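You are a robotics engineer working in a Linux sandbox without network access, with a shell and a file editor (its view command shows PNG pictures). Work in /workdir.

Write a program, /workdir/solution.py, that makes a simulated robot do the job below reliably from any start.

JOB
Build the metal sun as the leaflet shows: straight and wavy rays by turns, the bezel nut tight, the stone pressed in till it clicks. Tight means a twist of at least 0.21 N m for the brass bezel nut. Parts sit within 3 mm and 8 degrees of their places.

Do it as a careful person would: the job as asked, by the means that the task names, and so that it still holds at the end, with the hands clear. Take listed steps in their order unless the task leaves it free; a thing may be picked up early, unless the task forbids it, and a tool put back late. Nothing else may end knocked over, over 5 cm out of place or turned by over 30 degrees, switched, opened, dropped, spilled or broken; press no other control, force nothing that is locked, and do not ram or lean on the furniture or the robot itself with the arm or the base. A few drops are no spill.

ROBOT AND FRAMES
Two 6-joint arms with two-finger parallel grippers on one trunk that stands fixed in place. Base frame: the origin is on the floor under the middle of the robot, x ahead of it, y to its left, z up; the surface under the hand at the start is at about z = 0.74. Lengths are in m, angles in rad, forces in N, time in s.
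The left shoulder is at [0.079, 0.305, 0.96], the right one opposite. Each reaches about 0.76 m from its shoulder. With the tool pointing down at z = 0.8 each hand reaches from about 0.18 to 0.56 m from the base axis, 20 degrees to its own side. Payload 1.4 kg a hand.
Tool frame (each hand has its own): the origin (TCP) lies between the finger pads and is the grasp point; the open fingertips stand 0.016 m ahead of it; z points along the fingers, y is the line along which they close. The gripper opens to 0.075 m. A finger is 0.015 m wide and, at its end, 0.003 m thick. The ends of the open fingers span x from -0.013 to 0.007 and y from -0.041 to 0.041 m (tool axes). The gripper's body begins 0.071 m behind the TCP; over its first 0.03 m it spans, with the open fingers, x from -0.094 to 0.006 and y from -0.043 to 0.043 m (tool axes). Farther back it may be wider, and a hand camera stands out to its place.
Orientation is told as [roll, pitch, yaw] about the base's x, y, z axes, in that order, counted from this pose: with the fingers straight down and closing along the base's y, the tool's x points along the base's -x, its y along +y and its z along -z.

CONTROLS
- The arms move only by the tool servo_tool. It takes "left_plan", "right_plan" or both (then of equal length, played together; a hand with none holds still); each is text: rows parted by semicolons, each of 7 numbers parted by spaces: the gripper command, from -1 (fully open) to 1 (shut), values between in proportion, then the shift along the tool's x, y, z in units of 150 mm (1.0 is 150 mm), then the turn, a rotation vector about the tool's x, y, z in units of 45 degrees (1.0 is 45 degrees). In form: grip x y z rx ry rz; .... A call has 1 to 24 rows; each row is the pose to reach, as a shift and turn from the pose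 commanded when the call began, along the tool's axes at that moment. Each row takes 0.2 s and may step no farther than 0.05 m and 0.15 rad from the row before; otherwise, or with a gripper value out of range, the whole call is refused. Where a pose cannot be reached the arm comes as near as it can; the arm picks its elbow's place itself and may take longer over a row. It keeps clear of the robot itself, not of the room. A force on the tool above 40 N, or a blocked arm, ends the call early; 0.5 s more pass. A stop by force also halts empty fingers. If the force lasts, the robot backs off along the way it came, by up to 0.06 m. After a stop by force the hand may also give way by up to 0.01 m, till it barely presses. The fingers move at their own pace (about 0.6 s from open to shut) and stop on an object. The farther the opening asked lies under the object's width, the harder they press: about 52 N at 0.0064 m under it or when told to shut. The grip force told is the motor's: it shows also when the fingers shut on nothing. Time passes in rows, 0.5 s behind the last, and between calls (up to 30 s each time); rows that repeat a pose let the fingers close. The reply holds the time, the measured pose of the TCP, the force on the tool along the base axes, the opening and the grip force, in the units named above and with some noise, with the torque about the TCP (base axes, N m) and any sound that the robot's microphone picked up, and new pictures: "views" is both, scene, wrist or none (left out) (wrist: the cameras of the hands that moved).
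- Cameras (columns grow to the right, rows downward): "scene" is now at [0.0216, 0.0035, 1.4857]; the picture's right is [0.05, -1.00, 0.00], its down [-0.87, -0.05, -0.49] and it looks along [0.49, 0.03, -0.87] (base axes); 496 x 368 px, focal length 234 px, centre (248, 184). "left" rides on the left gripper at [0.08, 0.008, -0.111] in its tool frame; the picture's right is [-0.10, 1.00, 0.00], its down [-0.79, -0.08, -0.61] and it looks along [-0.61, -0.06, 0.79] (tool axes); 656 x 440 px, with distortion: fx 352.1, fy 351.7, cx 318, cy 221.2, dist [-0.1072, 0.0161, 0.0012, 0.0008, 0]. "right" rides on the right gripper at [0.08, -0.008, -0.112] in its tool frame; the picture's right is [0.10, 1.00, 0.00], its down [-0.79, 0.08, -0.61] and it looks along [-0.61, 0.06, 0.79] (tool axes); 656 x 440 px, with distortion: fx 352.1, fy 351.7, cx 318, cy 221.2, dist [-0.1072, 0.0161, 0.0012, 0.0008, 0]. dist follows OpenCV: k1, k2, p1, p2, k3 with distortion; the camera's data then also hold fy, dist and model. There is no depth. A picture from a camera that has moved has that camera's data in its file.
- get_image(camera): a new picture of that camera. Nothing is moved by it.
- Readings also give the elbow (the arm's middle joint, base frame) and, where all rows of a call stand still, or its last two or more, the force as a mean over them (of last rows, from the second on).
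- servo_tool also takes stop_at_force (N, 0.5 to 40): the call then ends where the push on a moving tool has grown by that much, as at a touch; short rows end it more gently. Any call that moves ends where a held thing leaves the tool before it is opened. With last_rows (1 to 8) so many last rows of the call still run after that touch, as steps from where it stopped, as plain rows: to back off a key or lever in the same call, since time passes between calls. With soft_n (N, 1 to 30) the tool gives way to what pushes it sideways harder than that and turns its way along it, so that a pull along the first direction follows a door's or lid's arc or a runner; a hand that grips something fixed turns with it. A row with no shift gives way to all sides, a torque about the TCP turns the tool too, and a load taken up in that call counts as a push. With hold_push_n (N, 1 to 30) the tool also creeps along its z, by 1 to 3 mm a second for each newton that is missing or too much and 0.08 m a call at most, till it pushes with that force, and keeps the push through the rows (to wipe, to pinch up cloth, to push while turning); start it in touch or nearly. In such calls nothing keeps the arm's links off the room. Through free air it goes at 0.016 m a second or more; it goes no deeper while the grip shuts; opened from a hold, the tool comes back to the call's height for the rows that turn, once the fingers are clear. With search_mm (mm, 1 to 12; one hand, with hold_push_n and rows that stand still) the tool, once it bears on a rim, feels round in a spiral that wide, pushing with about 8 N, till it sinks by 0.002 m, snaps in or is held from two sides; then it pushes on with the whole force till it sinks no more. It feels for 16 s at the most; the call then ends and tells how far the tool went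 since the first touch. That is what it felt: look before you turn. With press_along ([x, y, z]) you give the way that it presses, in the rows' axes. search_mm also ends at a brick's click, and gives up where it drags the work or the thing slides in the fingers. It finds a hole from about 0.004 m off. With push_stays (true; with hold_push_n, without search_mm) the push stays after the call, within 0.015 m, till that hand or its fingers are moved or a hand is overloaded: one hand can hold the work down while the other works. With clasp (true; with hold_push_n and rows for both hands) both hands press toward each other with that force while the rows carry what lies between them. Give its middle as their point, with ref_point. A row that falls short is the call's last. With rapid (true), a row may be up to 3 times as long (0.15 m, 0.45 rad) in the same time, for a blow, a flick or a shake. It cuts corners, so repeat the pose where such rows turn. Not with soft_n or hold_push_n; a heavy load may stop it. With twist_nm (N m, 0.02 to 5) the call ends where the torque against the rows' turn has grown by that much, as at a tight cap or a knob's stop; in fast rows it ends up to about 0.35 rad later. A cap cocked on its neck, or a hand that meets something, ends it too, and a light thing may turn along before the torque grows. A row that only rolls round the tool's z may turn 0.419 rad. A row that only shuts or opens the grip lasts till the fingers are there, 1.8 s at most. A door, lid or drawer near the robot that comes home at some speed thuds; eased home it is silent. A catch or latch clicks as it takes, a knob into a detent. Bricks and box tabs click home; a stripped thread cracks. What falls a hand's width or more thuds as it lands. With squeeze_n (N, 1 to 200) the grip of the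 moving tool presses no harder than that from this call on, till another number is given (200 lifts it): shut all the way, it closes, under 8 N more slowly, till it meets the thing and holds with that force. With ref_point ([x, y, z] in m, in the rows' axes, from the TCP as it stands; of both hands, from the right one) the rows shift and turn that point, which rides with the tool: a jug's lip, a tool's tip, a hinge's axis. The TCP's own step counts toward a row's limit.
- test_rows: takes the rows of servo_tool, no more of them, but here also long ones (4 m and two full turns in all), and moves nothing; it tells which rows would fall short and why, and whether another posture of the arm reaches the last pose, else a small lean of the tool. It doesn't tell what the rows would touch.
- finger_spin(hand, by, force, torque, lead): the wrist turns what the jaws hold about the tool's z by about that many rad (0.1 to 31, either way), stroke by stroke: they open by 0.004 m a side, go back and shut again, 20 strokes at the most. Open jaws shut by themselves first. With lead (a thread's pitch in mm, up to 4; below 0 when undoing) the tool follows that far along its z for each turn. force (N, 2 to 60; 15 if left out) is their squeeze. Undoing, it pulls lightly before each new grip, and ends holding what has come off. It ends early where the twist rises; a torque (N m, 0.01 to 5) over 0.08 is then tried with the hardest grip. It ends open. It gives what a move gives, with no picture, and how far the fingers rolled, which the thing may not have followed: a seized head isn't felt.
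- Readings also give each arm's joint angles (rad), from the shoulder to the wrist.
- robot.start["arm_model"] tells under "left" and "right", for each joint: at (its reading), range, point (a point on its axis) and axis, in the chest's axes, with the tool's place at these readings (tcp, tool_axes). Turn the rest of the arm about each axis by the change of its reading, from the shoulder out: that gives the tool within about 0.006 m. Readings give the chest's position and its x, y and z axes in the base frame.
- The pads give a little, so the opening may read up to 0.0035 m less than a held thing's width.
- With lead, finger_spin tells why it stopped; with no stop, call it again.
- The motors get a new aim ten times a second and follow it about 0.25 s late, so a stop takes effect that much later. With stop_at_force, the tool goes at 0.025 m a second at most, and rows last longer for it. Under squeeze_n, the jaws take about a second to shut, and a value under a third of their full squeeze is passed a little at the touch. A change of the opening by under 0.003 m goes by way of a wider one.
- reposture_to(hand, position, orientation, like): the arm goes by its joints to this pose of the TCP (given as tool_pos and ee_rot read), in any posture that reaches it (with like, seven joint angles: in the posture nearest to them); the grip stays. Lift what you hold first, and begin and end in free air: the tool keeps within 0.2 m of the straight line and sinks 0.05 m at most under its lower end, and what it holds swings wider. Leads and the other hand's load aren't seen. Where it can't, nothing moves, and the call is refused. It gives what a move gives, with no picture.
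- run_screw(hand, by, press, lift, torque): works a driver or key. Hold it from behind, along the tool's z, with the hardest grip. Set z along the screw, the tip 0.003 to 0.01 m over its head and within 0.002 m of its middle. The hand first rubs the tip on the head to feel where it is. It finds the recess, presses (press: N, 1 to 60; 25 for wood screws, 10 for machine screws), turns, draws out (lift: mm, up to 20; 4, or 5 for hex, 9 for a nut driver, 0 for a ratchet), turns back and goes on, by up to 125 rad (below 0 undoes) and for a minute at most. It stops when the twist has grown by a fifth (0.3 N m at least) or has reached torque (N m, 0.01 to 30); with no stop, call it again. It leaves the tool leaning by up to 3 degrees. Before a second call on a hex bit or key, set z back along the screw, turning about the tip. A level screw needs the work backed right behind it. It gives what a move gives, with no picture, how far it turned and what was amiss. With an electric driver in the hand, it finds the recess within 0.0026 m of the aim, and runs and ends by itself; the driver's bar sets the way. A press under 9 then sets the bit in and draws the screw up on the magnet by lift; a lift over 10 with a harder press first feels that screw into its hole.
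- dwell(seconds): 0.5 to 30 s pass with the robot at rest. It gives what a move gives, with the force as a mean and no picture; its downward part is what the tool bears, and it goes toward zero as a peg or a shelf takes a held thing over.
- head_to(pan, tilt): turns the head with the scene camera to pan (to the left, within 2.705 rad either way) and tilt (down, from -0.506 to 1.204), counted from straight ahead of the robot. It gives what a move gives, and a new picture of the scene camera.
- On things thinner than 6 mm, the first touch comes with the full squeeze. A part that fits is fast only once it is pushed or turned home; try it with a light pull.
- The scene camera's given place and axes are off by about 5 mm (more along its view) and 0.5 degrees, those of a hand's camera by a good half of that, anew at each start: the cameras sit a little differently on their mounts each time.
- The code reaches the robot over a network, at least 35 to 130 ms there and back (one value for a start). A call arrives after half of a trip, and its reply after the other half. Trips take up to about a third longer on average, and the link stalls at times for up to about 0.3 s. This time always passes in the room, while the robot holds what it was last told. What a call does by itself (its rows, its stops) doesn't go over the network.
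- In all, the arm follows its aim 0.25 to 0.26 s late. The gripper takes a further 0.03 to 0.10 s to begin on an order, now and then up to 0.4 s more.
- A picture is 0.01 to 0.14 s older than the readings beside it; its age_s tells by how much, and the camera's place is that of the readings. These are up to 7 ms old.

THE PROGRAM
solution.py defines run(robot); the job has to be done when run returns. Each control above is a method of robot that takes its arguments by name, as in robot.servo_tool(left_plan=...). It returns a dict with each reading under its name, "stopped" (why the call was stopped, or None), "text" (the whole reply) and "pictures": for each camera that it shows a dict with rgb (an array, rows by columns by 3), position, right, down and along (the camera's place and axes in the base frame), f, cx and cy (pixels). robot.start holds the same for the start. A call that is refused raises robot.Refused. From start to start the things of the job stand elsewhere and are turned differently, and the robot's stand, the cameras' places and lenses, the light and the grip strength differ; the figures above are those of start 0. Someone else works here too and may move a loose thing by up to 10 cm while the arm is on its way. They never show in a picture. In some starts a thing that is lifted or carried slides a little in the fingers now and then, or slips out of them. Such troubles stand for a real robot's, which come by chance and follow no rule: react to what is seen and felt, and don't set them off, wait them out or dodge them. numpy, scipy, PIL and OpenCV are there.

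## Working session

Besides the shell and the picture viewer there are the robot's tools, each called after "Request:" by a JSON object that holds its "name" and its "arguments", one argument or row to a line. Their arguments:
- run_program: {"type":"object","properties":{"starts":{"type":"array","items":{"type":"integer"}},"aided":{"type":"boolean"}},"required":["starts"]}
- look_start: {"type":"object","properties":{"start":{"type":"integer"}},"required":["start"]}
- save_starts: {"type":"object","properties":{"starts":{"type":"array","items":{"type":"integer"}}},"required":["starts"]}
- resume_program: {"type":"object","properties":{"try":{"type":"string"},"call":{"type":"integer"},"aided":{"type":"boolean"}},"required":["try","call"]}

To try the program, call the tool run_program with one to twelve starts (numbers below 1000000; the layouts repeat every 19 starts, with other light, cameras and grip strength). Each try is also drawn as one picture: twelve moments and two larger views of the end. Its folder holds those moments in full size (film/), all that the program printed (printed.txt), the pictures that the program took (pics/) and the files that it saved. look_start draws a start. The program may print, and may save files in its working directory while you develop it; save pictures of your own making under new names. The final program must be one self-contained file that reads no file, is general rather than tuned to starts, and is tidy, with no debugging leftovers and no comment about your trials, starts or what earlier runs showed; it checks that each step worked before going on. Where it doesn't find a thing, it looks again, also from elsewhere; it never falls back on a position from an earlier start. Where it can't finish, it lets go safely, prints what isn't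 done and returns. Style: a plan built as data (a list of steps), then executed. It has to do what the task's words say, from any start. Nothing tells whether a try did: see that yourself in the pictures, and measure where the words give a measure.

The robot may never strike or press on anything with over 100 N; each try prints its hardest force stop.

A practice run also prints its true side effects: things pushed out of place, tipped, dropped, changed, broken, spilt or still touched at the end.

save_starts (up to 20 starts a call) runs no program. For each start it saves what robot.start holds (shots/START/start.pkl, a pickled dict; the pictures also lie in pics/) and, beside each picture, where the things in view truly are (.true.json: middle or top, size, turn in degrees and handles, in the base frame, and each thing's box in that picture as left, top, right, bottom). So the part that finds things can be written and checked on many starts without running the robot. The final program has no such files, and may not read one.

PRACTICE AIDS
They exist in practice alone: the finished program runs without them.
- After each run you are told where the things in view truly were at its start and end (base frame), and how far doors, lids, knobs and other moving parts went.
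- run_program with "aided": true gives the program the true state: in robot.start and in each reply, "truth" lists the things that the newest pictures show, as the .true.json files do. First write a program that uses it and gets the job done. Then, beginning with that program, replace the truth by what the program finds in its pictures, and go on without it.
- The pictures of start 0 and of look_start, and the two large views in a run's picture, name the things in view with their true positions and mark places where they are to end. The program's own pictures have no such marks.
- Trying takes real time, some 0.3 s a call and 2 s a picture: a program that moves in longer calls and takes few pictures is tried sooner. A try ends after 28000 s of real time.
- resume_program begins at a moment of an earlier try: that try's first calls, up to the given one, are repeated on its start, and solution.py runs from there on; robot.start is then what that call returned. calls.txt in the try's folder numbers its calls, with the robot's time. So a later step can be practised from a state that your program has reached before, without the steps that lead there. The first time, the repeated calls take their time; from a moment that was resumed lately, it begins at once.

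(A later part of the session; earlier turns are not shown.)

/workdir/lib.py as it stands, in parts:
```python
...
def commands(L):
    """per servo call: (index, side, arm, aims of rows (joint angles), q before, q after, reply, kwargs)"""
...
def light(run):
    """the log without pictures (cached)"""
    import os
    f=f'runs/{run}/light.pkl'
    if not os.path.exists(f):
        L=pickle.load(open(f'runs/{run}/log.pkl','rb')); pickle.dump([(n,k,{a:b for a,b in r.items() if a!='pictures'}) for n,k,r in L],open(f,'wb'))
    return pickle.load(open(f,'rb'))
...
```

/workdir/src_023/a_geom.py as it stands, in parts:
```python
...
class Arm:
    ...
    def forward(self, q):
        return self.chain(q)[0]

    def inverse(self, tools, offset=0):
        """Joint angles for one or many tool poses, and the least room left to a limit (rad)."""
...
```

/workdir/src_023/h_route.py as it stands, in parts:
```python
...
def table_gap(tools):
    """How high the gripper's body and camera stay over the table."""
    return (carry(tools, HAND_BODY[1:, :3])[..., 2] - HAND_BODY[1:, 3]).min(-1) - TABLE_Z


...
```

```bash
cd /workdir && cat src/c_vision.py; cat lib.py tc.py pv.py tr.sh
```

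```text
# ---------------------------------------------------------------- pictures

@dataclass
class Fit:
    pose: np.ndarray      # of the thing, in the camera's frame
    weight: np.ndarray    # information matrix, for steps in the thing's frame
    score: float          # how many edge pixels agree
    share: float          # the share of the unhidden model edges that was found

    @property
    def merit(self):
        return self.score * self.share


class Picture:
    """One camera picture. `camera` is the best guess of the camera's pose in the base frame."""

    def __init__(self, data):
        self.rgb = np.ascontiguousarray(data["rgb"])
        self.focal = np.array([data["f"], data.get("fy", data["f"])])
        self.centre = np.array([data["cx"], data["cy"]])
        self.dist = data.get("dist", (0,) * 5)
        axes = np.transpose([data["right"], data["down"], data["along"]])
        self.camera = pose(data["position"], Rotation.from_matrix(axes).as_matrix())
        self.hidden = np.zeros(self.rgb.shape[:2], np.uint8)    # what the hand and its load cover
        self.known = self.hidden.copy()                         # what is accounted for
        self.edges = self.find_edges()

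    def project(self, points):
        depth = np.maximum(points[..., 2], 1e-3)
        x, y = (np.clip(points[..., i] / depth, -2, 2) for i in (0, 1))
        k1, k2, p1, p2, k3 = self.dist
        r2 = x * x + y * y
        gain = 1 + r2 * (k1 + r2 * (k2 + r2 * k3))
        return np.stack([x * gain + 2 * p1 * x * y + p2 * (r2 + 2 * x * x),
                         y * gain + p1 * (r2 + 2 * y * y) + 2 * p2 * x * y], -1) * self.focal + self.centre

    def find_edges(self):
        """Sub-pixel colour edges: places, normals and weights."""
        size, angle = gradients(self.rgb)
        v, u = np.indices(size.shape, np.float32)
        nu, nv = np.cos(angle), np.sin(angle)
        before, after = (cv2.remap(size, u + s * nu, v + s * nv, cv2.INTER_LINEAR) for s in (-1, 1))
        k = (size > before) & (size >= after) & (size > max(2.0, 2.5 * np.median(size)))
        k[:2] = k[-2:] = k[:, :2] = k[:, -2:] = False
        offset = 0.5 * (before[k] - after[k]) / (before[k] + after[k] - 2 * size[k])
        normals = np.c_[nu[k], nv[k]]
        return np.c_[u[k], v[k]] + offset[:, None] * normals, normals, np.minimum(size[k] / 10, 1)

    def shows(self, pixels):
        u, v = np.round(pixels).astype(int).T
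        rows, cols = self.hidden.shape
        inside = (u > 1) & (v > 1) & (u < cols - 2) & (v < rows - 2)
        return inside & (self.hidden[v.clip(0, rows - 1), u.clip(0, cols - 1)] == 0)

    def mask(self, shape, where, margin):
        """The pixels that a shape (posed in the camera's frame) covers."""
        mask = fill(self.hidden.shape, self.project(carry(where, shape.triangles)))
        return cv2.dilate(mask, cv2.getStructuringElement(cv2.MORPH_ELLIPSE, (2 * margin + 1,) * 2))

    def hide(self, shape, where):
        self.hidden |= self.mask(shape, where, 3)

    def explain(self, shape, where):
        """Leave out the edges and the colour of a known thing, so that what lies on it stands out."""
        pixels = self.project(carry(where, shape.points[shape.edges_seen(inv(where)[:3, 3])]))
        blue = cv2.dilate(np.uint8(colour_match(self.rgb.astype(np.float32), "stone") > 0), np.ones((5, 5)))
        u, v = np.round(self.edges[0]).astype(int).T
        keep = (cKDTree(pixels).query(self.edges[0])[0] > 2.0) | (blue[v, u] > 0) & (shape is not SHAPES["stone"])
        self.edges = tuple(values[keep] for values in self.edges)
        self.known |= self.mask(shape, where, 1)

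    def pair_edges(self, shape, where, samples, reach):
        """Pair each edge pixel with a model sample that is near and runs the same way."""
        places, normals, weights = self.edges
        points = carry(where, shape.points[samples])
        pixels = self.project(points)
        along = (self.project(points + 1e-4 * shape.tangents[samples] @ where[:3, :3].T) - pixels) @ [1, 1j]
        along = np.exp(1j * np.angle(along))
        near = np.flatnonzero(((places > pixels.min(0) - reach) & (places < pixels.max(0) + reach)).all(1))
        near = near[self.shows(places[near])]
        distance, j = cKDTree(pixels, balanced_tree=False).query(places[near], k=6, distance_upper_bound=reach + 2)
        j = np.minimum(j, len(samples) - 1)
        step = ((places[near] @ [1, 1j])[:, None] - (pixels @ [1, 1j])[j]) / along[j]
        square = np.abs(((normals[near] @ [1, 1j])[:, None] / along[j]).imag) > 0.9
        cost = np.abs(step.imag) + 0.1 * np.abs(step.real)
        cost[np.isinf(distance) | (np.abs(step.real) > 2.2) | ~square] = 100
        good = cost.min(1, initial=100) < reach
        j, near = j[good, cost[good].argmin(1)], near[good]
        return samples[j], places[near], np.c_[-along[j].imag, along[j].real], weights[near]

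    def fit(self, shape, guess, spread, reaches=(8, 6, 4, 3, 2, 1.5, 1.2), behind=()):
        """Fit a shape's edges; spread holds the guess's deviations, or its covariance.

        `behind` lists (shape, pose) of things that may hide some of the edges.
        """
        where, prior = guess, np.linalg.inv(spread if np.ndim(spread) == 2 else np.diag(np.square(spread)))
        for i, reach in enumerate(reaches):
            if i % 3 == 0:
                samples = shape.edges_seen(inv(where)[:3, 3])
                for other, there in behind:
                    points = carry(inv(there) @ where, shape.points[samples])
                    samples = samples[~other.hides(inv(there)[:3, 3], points)]
                if len(samples) < 10:
                    return Fit(guess, np.zeros((6, 6)), 0.0, 0.0)
            j, places, across, weights = self.pair_edges(shape, where, samples, reach)
            for _ in range(2):
                points = carry(where, shape.points[j])
                pixels = self.project(points)
                miss = ((places - pixels) * across).sum(1)
                slope = ((self.project(points + 1e-5 * where[:3, :3].T[:, None]) - pixels) * across).sum(2).T / 1e-5
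                slope = np.c_[slope, np.cross(shape.points[j], slope)]
                trust = weights / (1 + (3 * miss / reach) ** 2) * (0.6 / reach) ** 2
                weight = slope.T @ (slope * trust[:, None])
                pull = slope.T @ (trust * miss) + prior @ as_vector(inv(where) @ guess)
                where = where @ as_pose(np.linalg.solve(weight + prior, pull))
        pixels = self.project(carry(where, shape.points[samples]))
        pixels, close = pixels[self.shows(pixels)], places[np.abs(miss) < 0.9]
        found = (cKDTree(close).query(pixels)[0] < 2).sum() if len(close) else 0
        return Fit(where, weight, (weights * np.exp(-2 * miss ** 2)).sum(), found / max(len(pixels), 30))

    def from_above(self, frame, x, y, image=None):
        """The picture, or an image like it, laid on the plane z = 0 of a frame, with its rows along y."""
        grid = np.stack([*np.meshgrid(x, y), np.zeros((len(y), len(x)))], -1)
        pixels = self.project(carry(inv(self.camera) @ frame, grid)).astype(np.float32)
        return cv2.remap(self.rgb if image is None else image, pixels, None, cv2.INTER_LINEAR).astype(np.float32)

    def evidence(self, kind, plane, steps):
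        """Three charts of a plane: how well the colour suits a kind of part, and which way edges run (two)."""
        image = self.from_above(plane, steps, steps)
        fresh = self.from_above(plane, steps, steps, np.float32(self.hidden | self.known * (kind != "stone") == 0))
        marks, (u, v) = np.zeros(self.hidden.shape, np.float32), np.round(self.edges[0]).astype(int).T
        marks[v, u] = self.edges[2] * (self.hidden[v, u] == 0)
        strength, angle = self.from_above(plane, steps, steps, cv2.dilate(marks, None)), gradients(image)[1]
        runs = cv2.GaussianBlur(np.dstack([np.cos(2 * angle), np.sin(2 * angle)]) * -strength[..., None], (0, 0), 1)
        return np.dstack([colour_match(image, kind) * fresh, 2 * runs])

    def search(self, kind, shape, attitudes, xy, radius, height=0.0, by_edges=False):
        """The likeliest distinct poses (base frame) of a shape that rests near xy in one of these attitudes."""
        middle = (shape.corners.min(0) + shape.corners.max(0)) / 2 * (kind in RAYS)
        size = norm(shape.corners - middle).max()
        cell = MM if radius + size < 0.1 else 1.5 * MM
        half, play = int(size / cell) + 14, int(radius / cell)
        plane = on_table(xy, height=height + 6 * MM)
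        evidence = self.evidence(kind, plane, np.arange(-half - play, half + play + 1) * cell)
        eye, found = (inv(plane) @ self.camera)[:3, 3], []
        for attitude in attitudes:
            place = attitude @ pose(-middle)
            place[2, 3] -= carry(place, shape.corners)[:, 2].min() + 6 * MM
            template = imprint(shape, place, eye, half, cell, by_edges)
            scores = cv2.matchTemplate(evidence[..., :template.shape[2]], template, cv2.TM_CCORR)
            for _ in range(2):
                _, score, _, peak = cv2.minMaxLoc(scores)
                found.append((score, plane @ shift(*(np.array(peak) - play) * cell) @ place))
                cv2.circle(scores, peak, int(0.02 / cell), -2, -1)
        distinct = []
        for score, place in sorted(found, key=lambda f: -f[0])[:60]:
            steps = [as_vector(inv(place) @ other) for other in distinct]
            if score > 0.5 and all(norm(s[:3]) > 0.012 or norm(s[3:]) > 0.3 for s in steps):
                distinct.append(place)
        return distinct


def gradients(rgb):
    """The steepness of the colour's change at each pixel, and its direction."""
    channels = np.array([[0.33, 0.4, 0.27], [0.55, 0.15, -0.7], [0.7, -0.9, 0.2]], np.float32)
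    image = cv2.GaussianBlur(rgb.astype(np.float32), (0, 0), 0.7) @ channels.T
    gx, gy = cv2.Scharr(image, -1, 1, 0) / 32, cv2.Scharr(image, -1, 0, 1) / 32
    xx, yy, xy = (gx * gx).sum(2), (gy * gy).sum(2), (gx * gy).sum(2)
    return np.sqrt(0.5 * (xx + yy + np.hypot(xx - yy, 2 * xy))), 0.5 * np.arctan2(2 * xy, xx - yy)


def fill(size, triangles):
    mask = np.zeros(size, np.uint8)
    for triangle in np.round(triangles * 16).astype(np.int32):
        cv2.fillConvexPoly(mask, triangle, 1, shift=4)
    return mask


def imprint(shape, place, eye, half, cell, with_edges):
    """What a shape adds to the charts of Picture.evidence, as a template."""
    def cast(points):
        points = carry(place, points)
        return (eye[:2] + (points[..., :2] - eye[:2]) * eye[2] / (eye[2] - points[..., 2:])) / cell + half

    body = fill((2 * half + 1,) * 2, cast(shape.triangles)).astype(np.float32)
    ring = cv2.dilate(body, np.ones((9, 9))) - body
    template = np.dstack([body / body.sum() - ring / ring.sum()] + [0 * body] * 2 * with_edges)
    if with_edges:
        k = shape.edges_seen(carry(inv(place), eye))
        cells = cast(shape.points[k])
        angle = bearing(cast(shape.points[k] + 1e-4 * shape.tangents[k]) - cells)
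        u, v = np.round(cells).astype(int).clip(0, 2 * half).T
        np.add.at(template[..., 1:], (v, u), heading(2 * angle).T / len(k))
    return template


def balanced(image):
    """The image with the grey table made neutral, and the table's brightness."""
    grey = (image.min(2) > 45) & (np.ptp(image, axis=2) < 0.2 * image.max(2))
    table = np.median(image[grey], axis=0) if grey.sum() > 100 else np.full(3, 150.0)
    return image * (table.mean() / table).astype(np.float32), table.mean()


def colour_match(image, kind):
    """From 1 where the colour suits the part to -1 on the table; 0 where it can't be told."""
    image, level = balanced(image)
    warmth = (image[..., 0] - image[..., 2]) / (image.sum(2) + 20)
    if kind == "stone":
        match = np.clip((-warmth - 0.12) / 0.06, -1, 1)
    else:
        match = np.clip((warmth - 0.07) / 0.05, -1, 1)
        glint = image.mean(2) > min(1.25 * level, 245)
        match[glint] = np.maximum(match[glint], 0.3)
    match[image.max(2) < 25] = 0
    return match
import pickle,glob,time,numpy as np
np.set_printoptions(suppress=True,linewidth=200,precision=3)
for _f in sorted(glob.glob('/workdir/src/[a-z]_*.py')): exec(compile(open(_f).read(),_f,'exec'))
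def save(ims,fn,cols=4):
    h=max(i.shape[0] for i in ims); w=max(i.shape[1] for i in ims)
    W=np.zeros((h*((len(ims)+cols-1)//cols),w*cols,3),np.uint8)
    for k,i in enumerate(ims):
        if i.ndim==2: i=np.dstack([i]*3)
        W[(k//cols)*h:(k//cols)*h+i.shape[0],(k%cols)*w:(k%cols)*w+i.shape[1]]=np.clip(i,0,255)
    cv2.imwrite(fn,W[...,::-1])
def draw(p,items,s=2,pad=15,crop=True,size=None):
    U=[p.project(carry(M,sh.points[sh.edges_seen(inv(M)[:3,3])])) for sh,M in items]; uv=np.concatenate(U)
    x0,y0=np.maximum(uv.min(0)-pad,0).astype(int); x1,y1=np.minimum(uv.max(0)+pad,p.rgb.shape[1::-1]).astype(int)
    if not crop or x1<=x0 or y1<=y0: x0=y0=0; y1,x1=p.rgb.shape[:2]
    if size: s=size/max(x1-x0,y1-y0)
    im=cv2.resize(p.rgb[y0:y1,x0:x1],None,fx=s,fy=s,interpolation=cv2.INTER_CUBIC)
    for u,col in zip(U,[(255,0,255),(0,255,255),(0,255,0),(0,0,255)]*9):
        for a,b in (u[p.shows(u)]-[x0,y0]+.5)*s-.5: cv2.circle(im,(int(round(a)),int(round(b))),0,col,-1)
    return im
KIND={'sun hub':'hub','straight brass ray':'straight','wavy copper ray':'wavy','copper face plate':'plate','brass bezel nut':'nut','turquoise centre stone':'stone'}
def true_pose(t):
    k=KIND[t['name']]; off={'straight':(.0282,0),'wavy':(.0232,.0015)}.get(k,(0,0))
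    return on_table(t['centre'][:2],t['yaw']*DEG,t['foot_top_z'][0]-.74)@shift(-off[0],-off[1])
def read_tool(r,h): return pose(r[h+'_tool_pos'],Rotation.from_euler('xyz',r[h+'_ee_rot']).as_matrix()@DOWN)
def mmdeg(v): return np.r_[v[:3]*1e3,v[3:]/DEG].round(1)
def replay_pic(run,i,L=None):
    """Picture of call i with a nominal camera, the last reply, and the side"""
    L=L or pickle.load(open(f'runs/{run}/log.pkl','rb')); side,data=list(L[i][2]['pictures'].items())[0]
    r=next(l[2] for l in L[i::-1] if 'left_tool_pos' in l[2]); p=Picture(data)
    if side!='scene': p.hide(jaws(r[side+'_gripper_width']),inv(Hand.MOUNTS[side]))
    return p,r,side
def sightings(what,runs='*'):
    for f in sorted(glob.glob(f'v/set_018_start{runs}.pkl')):
        S=[e for e in pickle.load(open(f,'rb')) if e['what'] in what]; L=pickle.load(open(f"runs/{f[6:-4]}/log.pkl","rb"))
        for e in S:
            e['data']=L[e['call']][2]['pictures'][e['side']]; e['truth']=L[e['call']][2]['truth']; yield e
def pic_of(e):
    p=Picture(e['data']); p.camera=e['camera']; p.hide(jaws(e['width']),inv(e['mount'])); return p
def sun_of(e): return Shape.joined([(SHAPES['hub'],np.eye(4))]+[(SHAPES[k],m) for k,m in e['built']])
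def commands(L):
    """per servo call: (index, side, arm, aims of rows (joint angles), q before, q after, reply, kwargs)"""
    arms={s:Arm(L[0][2]['arm_model'][s],L[0][2]['chest position']) for s in SIDES}
    Q={s:np.array(L[0][2][s+'_joint angles'])[Arm.JOINTS] for s in SIDES}; A={s:arms[s].forward(Q[s]) for s in SIDES}
    for i,(n,k,r) in enumerate(L):
        for s in SIDES:
            if s+'_plan' in k:
                T=np.array([A[s]@as_pose(np.array(x.split(),float)[1:]*([.15]*3+[np.pi/4]*3)) for x in k[s+'_plan'].split(';')])
                q=np.array(r[s+'_joint angles'])[Arm.JOINTS]; yield i,s,arms[s],arms[s].inverse(T)[0],Q[s],q,r,k
                Q[s]=q; A[s]=arms[s].forward(q) if r['stopped'] else T[-1]
def light(run):
    """the log without pictures (cached)"""
    import os
    f=f'runs/{run}/light.pkl'
    if not os.path.exists(f):
        L=pickle.load(open(f'runs/{run}/log.pkl','rb')); pickle.dump([(n,k,{a:b for a,b in r.items() if a!='pictures'}) for n,k,r in L],open(f,'wb'))
    return pickle.load(open(f,'rb'))
def shop_at(run,call,L=None):
    """a Workshop (current code) restored from the last snapshot at or before a call, and the log"""
    L=L or pickle.load(open(f'runs/{run}/log.pkl','rb')); S=pickle.load(open(f'runs/{run}/states.pkl','rb')); k=max(c for c in S if c<=call)
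    src=open('/workdir/dbg.py').read(); ns=dict(globals()); exec(src[src.index('def snapshot'):src.index('def truths')],ns)
    class R: start=L[0][2]
    Hand.note=staticmethod(lambda *a:print('   ',*a) if LOUD[0] else None)
    shop=Workshop(R); ns['restore'](shop,S[k][1]); return shop,L
LOUD=[True]
def look_of(shop,L,call):
    side,data=list(L[call][2]['pictures'].items())[0]; h=next(h for h in shop.hands if h.side==side)
    h.take(next(l[2] for l in L[call::-1] if 'left_tool_pos' in l[2])); p=Picture(data); p.camera=h.tool@h.mount; p.hide(jaws(h.width),inv(h.mount)); return h,p
import sys
from lib import *
# tc.py RUN a b [name] : readings and truths over calls
L=pickle.load(open(f'runs/{sys.argv[1]}/log.pkl','rb')); name=sys.argv[4] if len(sys.argv)>4 else None; rows=len(sys.argv)>5
arms={s:Arm(L[0][2]['arm_model'][s],L[0][2]['chest position']) for s in SIDES}; last=L[0][2]
for i in range(int(sys.argv[2]),int(sys.argv[3])+1):
    n,k,r=L[i]; side=next((s for s in SIDES if s+'_plan' in k),None); txt=''
    if side:
        txt='%s rows %d pos %s q %s F %s w %.4f %s'%(side[0],k[side+'_plan'].count(';')+1,r[side+'_tool_pos'],np.array(r[side+'_joint angles'])[Arm.JOINTS].round(2),r[side+'_force'],r[side+'_gripper_width'],(r['stopped'] or '')[:60])
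    print(i,n,txt,[(t['centre'],t['yaw'],t['tilt']) for t in r.get('truth',[]) if KIND.get(t['name'])==name] if name and 'pictures' in r and r['pictures'] else '')
    if side and rows:
        A=read_tool(next(l[2] for l in L[i-1::-1] if 'left_tool_pos' in l[2]),side)
        print('     ',' '.join(str(((A@as_pose(np.array(x.split(),float)[1:]*([.15]*3+[np.pi/4]*3)))[:3,3]*1e3).round().astype(int)).replace(' ',',').replace(',,',',') for x in k[side+'_plan'].split(';')))
import sys
from lib import *
# pv.py scale cols RUN:callno ...
sc=float(sys.argv[1]); cols=int(sys.argv[2]); ims=[]; cache={}
for a in sys.argv[3:]:
    if ':' in a: run,a=a.split(':')
    if run not in cache: cache[run]=pickle.load(open(sorted(glob.glob(f'runs/{run.replace("_","_start")}'))[-1]+'/log.pkl','rb'))
    L=cache[run]
    im=cv2.resize(list(L[int(a)][2]['pictures'].values())[0]['rgb'],None,fx=sc,fy=sc,interpolation=cv2.INTER_AREA if sc<1 else cv2.INTER_CUBIC); cv2.putText(im,run+':'+a,(3,14),0,.5,(255,0,255),1); ims.append(im)
save(ims,'v/a.png',cols)
#!/bin/sh
# tr.sh RUN_S [before] [after]: context of each trouble
grep -v -E '^(descend|# [0-9]+ head_to|sits (straight|wavy).* (0\.[89][0-9]*|1\.0)$)' runs/$1/dbg.txt | awk '/^# pic/{p=$3;next} {printf "%s|%s\n",p,$0}' | grep -B${2:-4} -A${3:-6} TROUBLE | cut -c1-190
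```

```bash
cd /workdir && ./py tc.py 023_start29 143 148 x rows; ./py tc.py 023_start29 159 165 x rows; ./py tc.py 023_start29 502 519 x; grep -n -A3 -B3 -E "^# (147|162) " runs/023_start29/dbg.txt | cut -c1-250
```

```text
143 servo_tool r rows 9 pos [0.1565, -0.4215, 0.9506] q [-0.88 -0.22  2.15  1.27  1.58 -0.02] F [1.2, 0.9, -0.6] w 0.0750  
      [,381,-381,843] [,344,-385,859] [,312,-391,875] [,281,-398,890] [,249,-405,905] [,218,-411,921] [,187,-417,936] [,155,-423,952] [,155,-423,952]
144 head_to  []
145 servo_tool l rows 17 pos [0.5979, 0.2339, 0.773] q [0.21 1.33 0.52 1.17 2.09 1.16] F [4.7, -0.7, 0.4] w 0.0360  
      [189,405,934] [223,396,927] [253,383,917] [283,370,907] [312,358,897] [342,345,886] [372,332,876] [401,320,866] [431,307,856] [455,295,846] [484,283,836] [514,271,825] [543,259,815] [573,247,805] [602,235,794] [603,234,774] [603,234,774]
146 get_image  []
147 servo_tool l rows 10 pos [0.5659, 0.2373, 0.7681] q [0.17 1.14 0.9  1.   1.94 1.13] F [-5.3, 0.8, -1.2] w 0.0360 stopped in row 10 (left hand): the force on the tool passed  
      [596,235,795] [591,236,794] [592,237,804] [586,238,805] [580,238,805] [574,239,806] [568,240,777] [567,240,763] [567,240,748] [567,240,748]
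148 servo_tool l rows 17 pos [0.1656, 0.4128, 0.9432] q [-0.87 -0.23  2.18  1.24  1.53  0.02] F [1.6, 0.8, -1.5] w 0.0360  
      [568,237,795] [567,237,813] [567,237,831] [537,251,837] [506,265,846] [474,279,856] [443,292,865] [412,306,875] [381,320,884] [344,333,895] [313,346,904] [282,359,914] [251,372,923] [220,386,933] [189,399,943] [162,415,955] [162,415,955]
159 servo_tool l rows 9 pos [0.6075, 0.2275, 0.7539] q [0.22 1.45 0.35 1.2  2.1  1.16] F [-0.3, -0.5, 3.2] w 0.0359  
      [609,232,776] [609,232,776] [606,231,754] [606,231,750] [605,230,747] [605,229,744] [605,229,742] [604,228,740] [604,228,740]
160 servo_tool l rows 3 pos [0.6083, 0.2266, 0.7533] q [0.22 1.47 0.33 1.21 2.1  1.16] F [-3.7, 1.5, 2.1] w 0.0172  
      [608,228,754] [608,228,754] [608,228,754]
161 servo_tool l rows 3 pos [0.6004, 0.2276, 0.7587] q [0.22 1.41 0.43 1.19 2.1  1.16] F [-2.0, 1.0, -1.9] w 0.0172  
      [611,226,782] [610,226,788] [610,226,788]
162 servo_tool l rows 18 pos [0.4421, 0.1352, 0.8069] q [0.47 0.44 2.1  0.02 1.78 0.23] F [-3.7, 1.8, 0.3] w 0.0172 stopped in row 14 (left hand): the force on the tool passed  
      [592,230,758] [570,226,768] [542,226,768] [516,224,768] [491,221,768] [469,216,768] [450,208,768] [434,198,768] [420,184,768] [410,167,768] [403,147,768] [400,124,761] [398,99,761] [398,73,761] [399,45,760] [401,17,760] [396,21,749] [396,21,749]
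163 servo_tool l rows 3 pos [0.437, 0.137, 0.8043] q [0.47 0.44 2.1  0.04 1.78 0.23] F [-3.5, 1.3, -0.7] w 0.0172  
      [442,135,807] [442,135,807] [442,135,807]
164 servo_tool l rows 3 pos [0.4369, 0.1367, 0.8133] q [0.46 0.43 2.06 0.12 1.77 0.23] F [-0.4, 0.3, -2.1] w 0.0172  
      [437,137,817] [437,137,823] [437,137,823]
165 servo_tool l rows 11 pos [0.4299, 0.1479, 0.7668] q [0.51 0.69 1.8  0.52 2.09 1.15] F [-2.0, 1.2, 0.0] w 0.0172  
      [432,140,795] [430,141,791] [429,143,787] [428,144,783] [427,146,778] [426,148,774] [425,149,770] [424,151,766] [423,152,762] [422,153,752] [422,153,752]
502 head_to  []
503 servo_tool l rows 16 pos [0.5938, 0.4585, 0.7743] q [-0.29  1.29  0.58  0.96  1.56  0.02] F [8.2, 2.9, 0.3] w 0.0602  
504 get_image  []
505 servo_tool l rows 11 pos [0.5943, 0.4575, 0.7856] q [-0.29  1.42  0.27  1.16  1.56  0.02] F [1.1, 0.6, -0.4] w 0.0602  
506 reposture_to  
507 get_image  []
508 servo_tool l rows 15 pos [0.5748, 0.4563, 0.786] q [-0.3   1.03  1.06  0.67  1.57  0.02] F [-11.5, -4.3, 17.3] w 0.0598  
509 servo_tool l rows 10 pos [0.5353, 0.4447, 0.7524] q [-0.3   1.1   1.05  0.79  1.58  0.04] F [-12.2, -6.3, 19.6] w 0.0598  
510 servo_tool l rows 10 pos [0.5826, 0.4617, 0.75] q [-0.3   1.12  1.04  0.58  1.57  0.02] F [-5.2, -0.7, 10.3] w 0.0602  
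511 servo_tool l rows 5 pos [0.5825, 0.462, 0.7495] q [-0.3   1.12  1.04  0.58  1.57  0.02] F [-8.8, -1.8, 14.1] w 0.0602  
512 servo_tool l rows 3 pos [0.5919, 0.4659, 0.7516] q [-0.3   1.12  1.03  0.55  1.57  0.02] F [-6.5, -1.6, 12.1] w 0.0000  
513 servo_tool l rows 3 pos [0.5922, 0.4667, 0.751] q [-0.3   1.13  1.04  0.54  1.58  0.01] F [-4.4, -0.3, 11.0] w 0.0111  
514 servo_tool l rows 6 pos [0.5878, 0.4651, 0.7745] q [-0.3   1.08  1.03  0.61  1.58  0.01] F [3.1, 1.7, -2.7] w 0.0111  
515 servo_tool l rows 17 pos [0.1644, 0.4115, 0.9528] q [-0.83 -0.21  2.14  1.29  1.58  0.06] F [1.9, 0.5, 1.1] w 0.0111  
516 head_to  []
517 servo_tool l rows 15 pos [0.5687, 0.4539, 0.8264] q [-0.3   1.14  0.68  1.07  1.57  0.03] F [6.2, 1.8, 1.5] w 0.0750  
518 get_image  []
519 servo_tool l rows 2 pos [0.569, 0.4574, 0.8111] q [-0.3   1.12  0.78  0.97  1.58  0.02] F [3.8, 0.5, 1.3] w 0.0750  
143-survey 11 [11.5  1.5] []
144-# pic 146
145-measure l straight [583.1 227.6 713.3  -0.    0.2  57. ] 0.85
146:# 147 servo_tool stopped in row 10 (left hand): the force on the tool passed its limit at 40 N (the readings are from after the stop); the commanded pose is now the measured one {}
147-TROUBLE the left arm was stopped in row 10 (left hand): the force on the tool passed its limit at 40 N (the readings are from after the stop); the commanded pose is now the measured one
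148-===== put a straight ray into pocket 5 147
149-# 149 head_to None {}
--
158-descend [ 1.8  0.7  6.2 -0.2 -0.6 -0. ] [  1.  22. -25.  34.   0.   1.]
159-descend [-6.   0.9 -1.   0.5  1.4 -0.1] [  1.  24. -33.  23.  -1.   1.]
160-take l straight 33 0.0 0.018 0.0172
161:# 162 servo_tool stopped in row 14 (left hand): the force on the tool passed its limit at 40 N (the readings are from after the stop); the commanded pose is now the measured one {}
162-TROUBLE the left arm was stopped in row 14 (left hand): the force on the tool passed its limit at 40 N (the readings are from after the stop); the commanded pose is now the measured one
163-===== put a straight ray into pocket 5 162
164-put away straight 0 [435. 140. 740.   0.   0.  40.]
```

```bash
cd /workdir && cat > t30.py <<'E'
from lib import *
L=light('023_start29')
for i in (145,147,161,162,503,506):
    print(i, L[i][2]['text'][:900]); print()
E
./py t30.py
```

```text
145 clock: 304.1
left_tool_pos: [0.5979, 0.2339, 0.773]
left_ee_rot: [0.099, -0.522, 0.955]
left_force: [4.7, -0.7, 0.4]
left_moment: [-0.02, 0.1, -0.02]
left_gripper_width: 0.036
left_gripper_force: 0.1
left_joint angles: [0.209, 1.333, 0.0, 0.52, 1.168, 2.089, 1.159]
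left_elbow: [0.3301, 0.242, 1.0219]
right_tool_pos: [0.1561, -0.4216, 0.9506]
right_ee_rot: [-0.012, 0.058, -0.859]
right_force: [-0.4, -1.4, -0.1]
right_moment: [-0.06, -0.02, -0.02]
right_gripper_width: 0.075
right_gripper_force: 0.0
right_joint angles: [-0.881, -0.22, 0.0, 2.15, 1.271, 1.583, -0.023]
right_elbow: [0.0359, -0.2709, 1.2179]
left joints allow a turn about the tool's z of: [0.175, -0.873]
chest position: [-0.0001, 0.0, 0.96]
chest axes: [[1.0, 0.0, 0.0], [0.0, 1.0, 0.0], [0.0, 0.0, 1.0]]
head pan, tilt: [0.0, 1.051]

147 clock: 308.1
left_tool_pos: [0.5659, 0.2373, 0.7681]
left_ee_rot: [0.07, -0.37, 0.972]
left_force: [-5.3, 0.8, -1.2]
left_moment: [-0.03, -0.01, 0.02]
left_gripper_width: 0.036
left_gripper_force: 0.1
left_joint angles: [0.166, 1.14, 0.0, 0.904, 1.005, 1.936, 1.134]
left_elbow: [0.3159, 0.2571, 1.0701]
right_tool_pos: [0.1567, -0.422, 0.9504]
right_ee_rot: [-0.012, 0.056, -0.859]
right_force: [-0.1, 0.7, 1.6]
right_moment: [-0.04, 0.0, 0.01]
right_gripper_width: 0.075
right_gripper_force: 0.0
right_joint angles: [-0.881, -0.22, 0.0, 2.149, 1.267, 1.583, -0.023]
right_elbow: [0.0359, -0.2709, 1.2179]
left joints allow a turn about the tool's z of: [0.873, -0.873]
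chest position: [-0.0001, 0.0, 0.96]
chest axes: [[1.0, 0.0, 0.0], [0.0, 1.0, 0.0], [0.0, 0.0, 1.0]]
head pan, tilt: [0.0, 1.051]
stops so far: 1, the hardest at 40 N
stopped in row 10 (left hand): the force on the tool passed it

161 clock: 343.7
left_tool_pos: [0.6004, 0.2276, 0.7587]
left_ee_rot: [0.107, -0.534, 0.944]
left_force: [-2.0, 1.0, -1.9]
left_moment: [-0.02, -0.03, 0.01]
left_gripper_width: 0.0172
left_gripper_force: 52.3
left_joint angles: [0.223, 1.408, 0.0, 0.428, 1.19, 2.103, 1.164]
left_elbow: [0.3332, 0.238, 1.003]
right_tool_pos: [0.1564, -0.4219, 0.9505]
right_ee_rot: [-0.012, 0.056, -0.859]
right_force: [-0.2, 0.2, -0.3]
right_moment: [0.0, 0.01, -0.06]
right_gripper_width: 0.075
right_gripper_force: 0.2
right_joint angles: [-0.881, -0.22, 0.0, 2.15, 1.269, 1.583, -0.023]
right_elbow: [0.0359, -0.2709, 1.2179]
left joints allow a turn about the tool's z of: [0.0, -0.873]
chest position: [-0.0001, 0.0, 0.96]
chest axes: [[1.0, 0.0, 0.0], [0.0, 1.0, 0.0], [0.0, 0.0, 1.0]]
head pan, tilt: [0.0, 1.051]
stops so far: 1, the hardest at 40 N

162 clock: 347.2
left_tool_pos: [0.4421, 0.1352, 0.8069]
left_ee_rot: [0.056, -0.608, -0.188]
left_force: [-3.7, 1.8, 0.3]
left_moment: [-0.04, -0.09, 0.0]
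left_gripper_width: 0.0172
left_gripper_force: 51.8
left_joint angles: [0.468, 0.442, 0.0, 2.1, 0.023, 1.784, 0.234]
left_elbow: [0.179, 0.2399, 1.1989]
right_tool_pos: [0.1566, -0.4219, 0.9505]
right_ee_rot: [-0.012, 0.056, -0.859]
right_force: [-1.0, 0.2, 0.0]
right_moment: [-0.02, -0.01, -0.02]
right_gripper_width: 0.075
right_gripper_force: 0.0
right_joint angles: [-0.881, -0.22, 0.0, 2.15, 1.267, 1.583, -0.023]
right_elbow: [0.0359, -0.2709, 1.2179]
left joints allow a turn about the tool's z of: [2.269, -1.745]
chest position: [-0.0001, 0.0, 0.96]
chest axes: [[1.0, 0.0, 0.0], [0.0, 1.0, 0.0], [0.0, 0.0, 1.0]]
head pan, tilt: [0.0, 1.051]
stops so far: 2, the hardest at 40 N
stopped in row 14 (left hand): the force on the tool passe

503 clock: 1067.5
left_tool_pos: [0.5938, 0.4585, 0.7743]
left_ee_rot: [-0.014, -0.309, 0.319]
left_force: [8.2, 2.9, 0.3]
left_moment: [-0.02, 0.11, 0.02]
left_gripper_width: 0.0602
left_gripper_force: 0.1
left_joint angles: [-0.293, 1.293, 0.0, 0.578, 0.96, 1.564, 0.024]
left_elbow: [0.322, 0.3791, 1.032]
right_tool_pos: [0.1604, -0.4254, 0.949]
right_ee_rot: [-0.009, 0.044, -0.853]
right_force: [1.8, -1.3, 0.0]
right_moment: [-0.02, -0.05, -0.02]
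right_gripper_width: 0.075
right_gripper_force: 0.0
right_joint angles: [-0.88, -0.209, 0.0, 2.145, 1.25, 1.58, -0.024]
right_elbow: [0.0381, -0.273, 1.2181]
left joints allow a turn about the tool's z of: [2.094, -2.094]
chest position: [-0.0001, 0.0, 0.96]
chest axes: [[1.0, 0.0, 0.0], [0.0, 1.0, 0.0], [0.0, 0.0, 1.0]]
head pan, tilt: [0.0, 1.051]
stops so far: 2, the hardest at 40 N

506 clock: 1071.2
left_tool_pos: [0.5815, 0.4543, 0.7654]
left_ee_rot: [-0.012, -0.222, 0.318]
left_force: [2.5, 1.2, -1.3]
left_moment: [-0.05, 0.05, -0.02]
left_gripper_width: 0.0602
left_gripper_force: 0.1
left_joint angles: [-0.291, 1.449, 0.0, 0.293, 1.176, 1.564, 0.024]
left_elbow: [0.3301, 0.3808, 0.9919]
right_tool_pos: [0.1603, -0.4253, 0.9489]
right_ee_rot: [-0.009, 0.044, -0.853]
right_force: [1.8, 0.1, -0.4]
right_moment: [-0.03, -0.08, -0.01]
right_gripper_width: 0.075
right_gripper_force: 0.0
right_joint angles: [-0.88, -0.209, 0.0, 2.145, 1.251, 1.58, -0.024]
right_elbow: [0.0381, -0.273, 1.2181]
chest position: [-0.0001, 0.0, 0.96]
chest axes: [[1.0, 0.0, 0.0], [0.0, 1.0, 0.0], [0.0, 0.0, 1.0]]
head pan, tilt: [0.0, 1.051]
stops so far: 2, the hardest at 40 N
```

```bash
cd /workdir && cat > t30.py <<'E'
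from lib import *
L=light('023_start29')
for i,s,arm,aims,q0,q1,r,k in commands(L):
    if i in (145,162,503,505,517):
        print(i,s,'limits',arm.limits.T.round(2).tolist() if i==145 else '')
        for a in aims[-6:] if i!=162 else aims: print('   ',a.round(3),(arm.forward(a)[:3,3]*1e3).round(), round(float(arm.inverse(arm.forward(a))[1]),3), round(float(table_gap(arm.forward(a)))*1e3))
        print('  end',q1.round(3))
E
./py t30.py; ./py pv.py 1.5 2 023_29:144 146 504 507
```

```text
145 left limits [[-2.58, -1.54, 0.03, -1.54, 0.03, -2.06], [3.02, 2.06, 3.05, 1.54, 3.11, 2.06]]
    [0.144 0.868 1.195 1.05  2.007 1.097] [513. 270. 826.] 0.486 131
    [0.171 0.983 1.026 1.072 2.041 1.125] [542. 257. 816.] 0.464 115
    [0.194 1.115 0.82  1.109 2.073 1.149] [571. 245. 805.] 0.397 99
    [0.214 1.3   0.502 1.2   2.102 1.166] [601. 233. 795.] 0.073 83
    [0.214 1.302 0.578 1.114 2.102 1.166] [602. 232. 775.] 0.129 63
    [0.214 1.302 0.578 1.114 2.102 1.166] [602. 232. 775.] 0.129 63
  end [0.209 1.333 0.52  1.168 2.089 1.159]
162 left limits 
    [0.23  1.454 0.34  1.288 2.115 1.179] [590. 229. 757.] 0.0 47
    [0.237 1.12  0.964 0.919 2.068 1.056] [568. 224. 768.] 0.615 61
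    [0.241 0.968 1.258 0.739 2.026 0.949] [541. 224. 768.] 0.797 65
    [0.247 0.854 1.476 0.602 1.983 0.846] [514. 223. 768.] 0.934 68
    [0.258 0.761 1.649 0.492 1.94  0.748] [490. 220. 768.] 1.044 71
    [0.274 0.686 1.787 0.401 1.897 0.657] [468. 214. 768.] 1.135 74
    [0.296 0.626 1.897 0.328 1.856 0.572] [448. 206. 768.] 1.157 75
    [0.326 0.58  1.981 0.268 1.816 0.495] [432. 195. 768.] 1.073 76
    [0.362 0.548 2.04  0.221 1.778 0.425] [419. 181. 768.] 1.014 76
    [0.405 0.53  2.076 0.183 1.742 0.36 ] [409. 165. 768.] 0.978 76
    [0.452 0.525 2.09  0.153 1.709 0.299] [402. 145. 768.] 0.937 75
    [0.502 0.561 2.067 0.131 1.677 0.241] [399. 122. 761.] 0.932 68
    [0.553 0.58  2.041 0.114 1.646 0.182] [397.  97. 760.] 0.944 65
    [0.602 0.609 1.999 0.103 1.616 0.122] [397.  71. 759.] 0.99 62
    [0.648 0.646 1.943 0.095 1.586 0.059] [399.  43. 759.] 1.064 58
    [ 0.691  0.688  1.878  0.092  1.554 -0.008] [401.  15. 758.] 1.157 54
    [ 0.692  0.704  1.898  0.071  1.554 -0.007] [395.  19. 748.] 1.112 46
    [ 0.692  0.704  1.898  0.071  1.554 -0.007] [395.  19. 748.] 1.112 46
  end [0.468 0.442 2.1   0.023 1.784 0.234]
503 left limits 
    [-0.34   0.781  1.323  0.79   1.581  0.101] [498. 452. 831.] 0.746 156
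    [-0.324  0.896  1.167  0.82   1.576  0.074] [525. 454. 818.] 0.716 142
    [-0.311  1.027  0.974  0.847  1.569  0.044] [557. 458. 806.] 0.631 126
    [-0.3    1.194  0.702  0.916  1.56   0.013] [589. 461. 794.] 0.25 110
    [-0.3    1.203  0.75   0.851  1.56   0.013] [590. 462. 778.] 0.305 92
    [-0.3    1.203  0.75   0.851  1.56   0.013] [590. 462. 778.] 0.305 92
  end [-0.293  1.293  0.578  0.96   1.564  0.024]
505 left limits 
    [-0.304  1.068  0.907  0.813  1.578  0.015] [577. 463. 805.] 0.523 118
    [-0.305  1.033  0.976  0.773  1.58   0.015] [572. 462. 805.] 0.634 117
    [-0.307  1.002  1.039  0.735  1.581  0.014] [567. 462. 805.] 0.744 116
    [-0.307  1.051  1.064  0.688  1.581  0.014] [563. 460. 774.] 0.79 89
    [-0.307  1.075  1.084  0.644  1.581  0.014] [563. 460. 758.] 0.826 73
    [-0.307  1.075  1.084  0.644  1.581  0.014] [563. 460. 758.] 0.826 73
  end [-0.291  1.421  0.274  1.161  1.562  0.023]
517 left limits 
    [-0.37   0.533  1.765  0.608  1.614  0.111] [423. 443. 825.] 0.928 151
    [-0.351  0.624  1.653  0.628  1.594  0.09 ] [448. 442. 817.] 0.908 143
    [-0.335  0.718  1.529  0.634  1.591  0.065] [477. 446. 809.] 0.902 132
    [-0.321  0.815  1.392  0.649  1.586  0.038] [506. 449. 801.] 0.887 121
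    [-0.309  0.92   1.234  0.677  1.58   0.01 ] [535. 453. 793.] 0.859 111
    [-0.309  0.92   1.234  0.677  1.58   0.01 ] [535. 453. 793.] 0.859 111
  end [-0.297  1.138  0.675  1.066  1.569  0.03 ]
```

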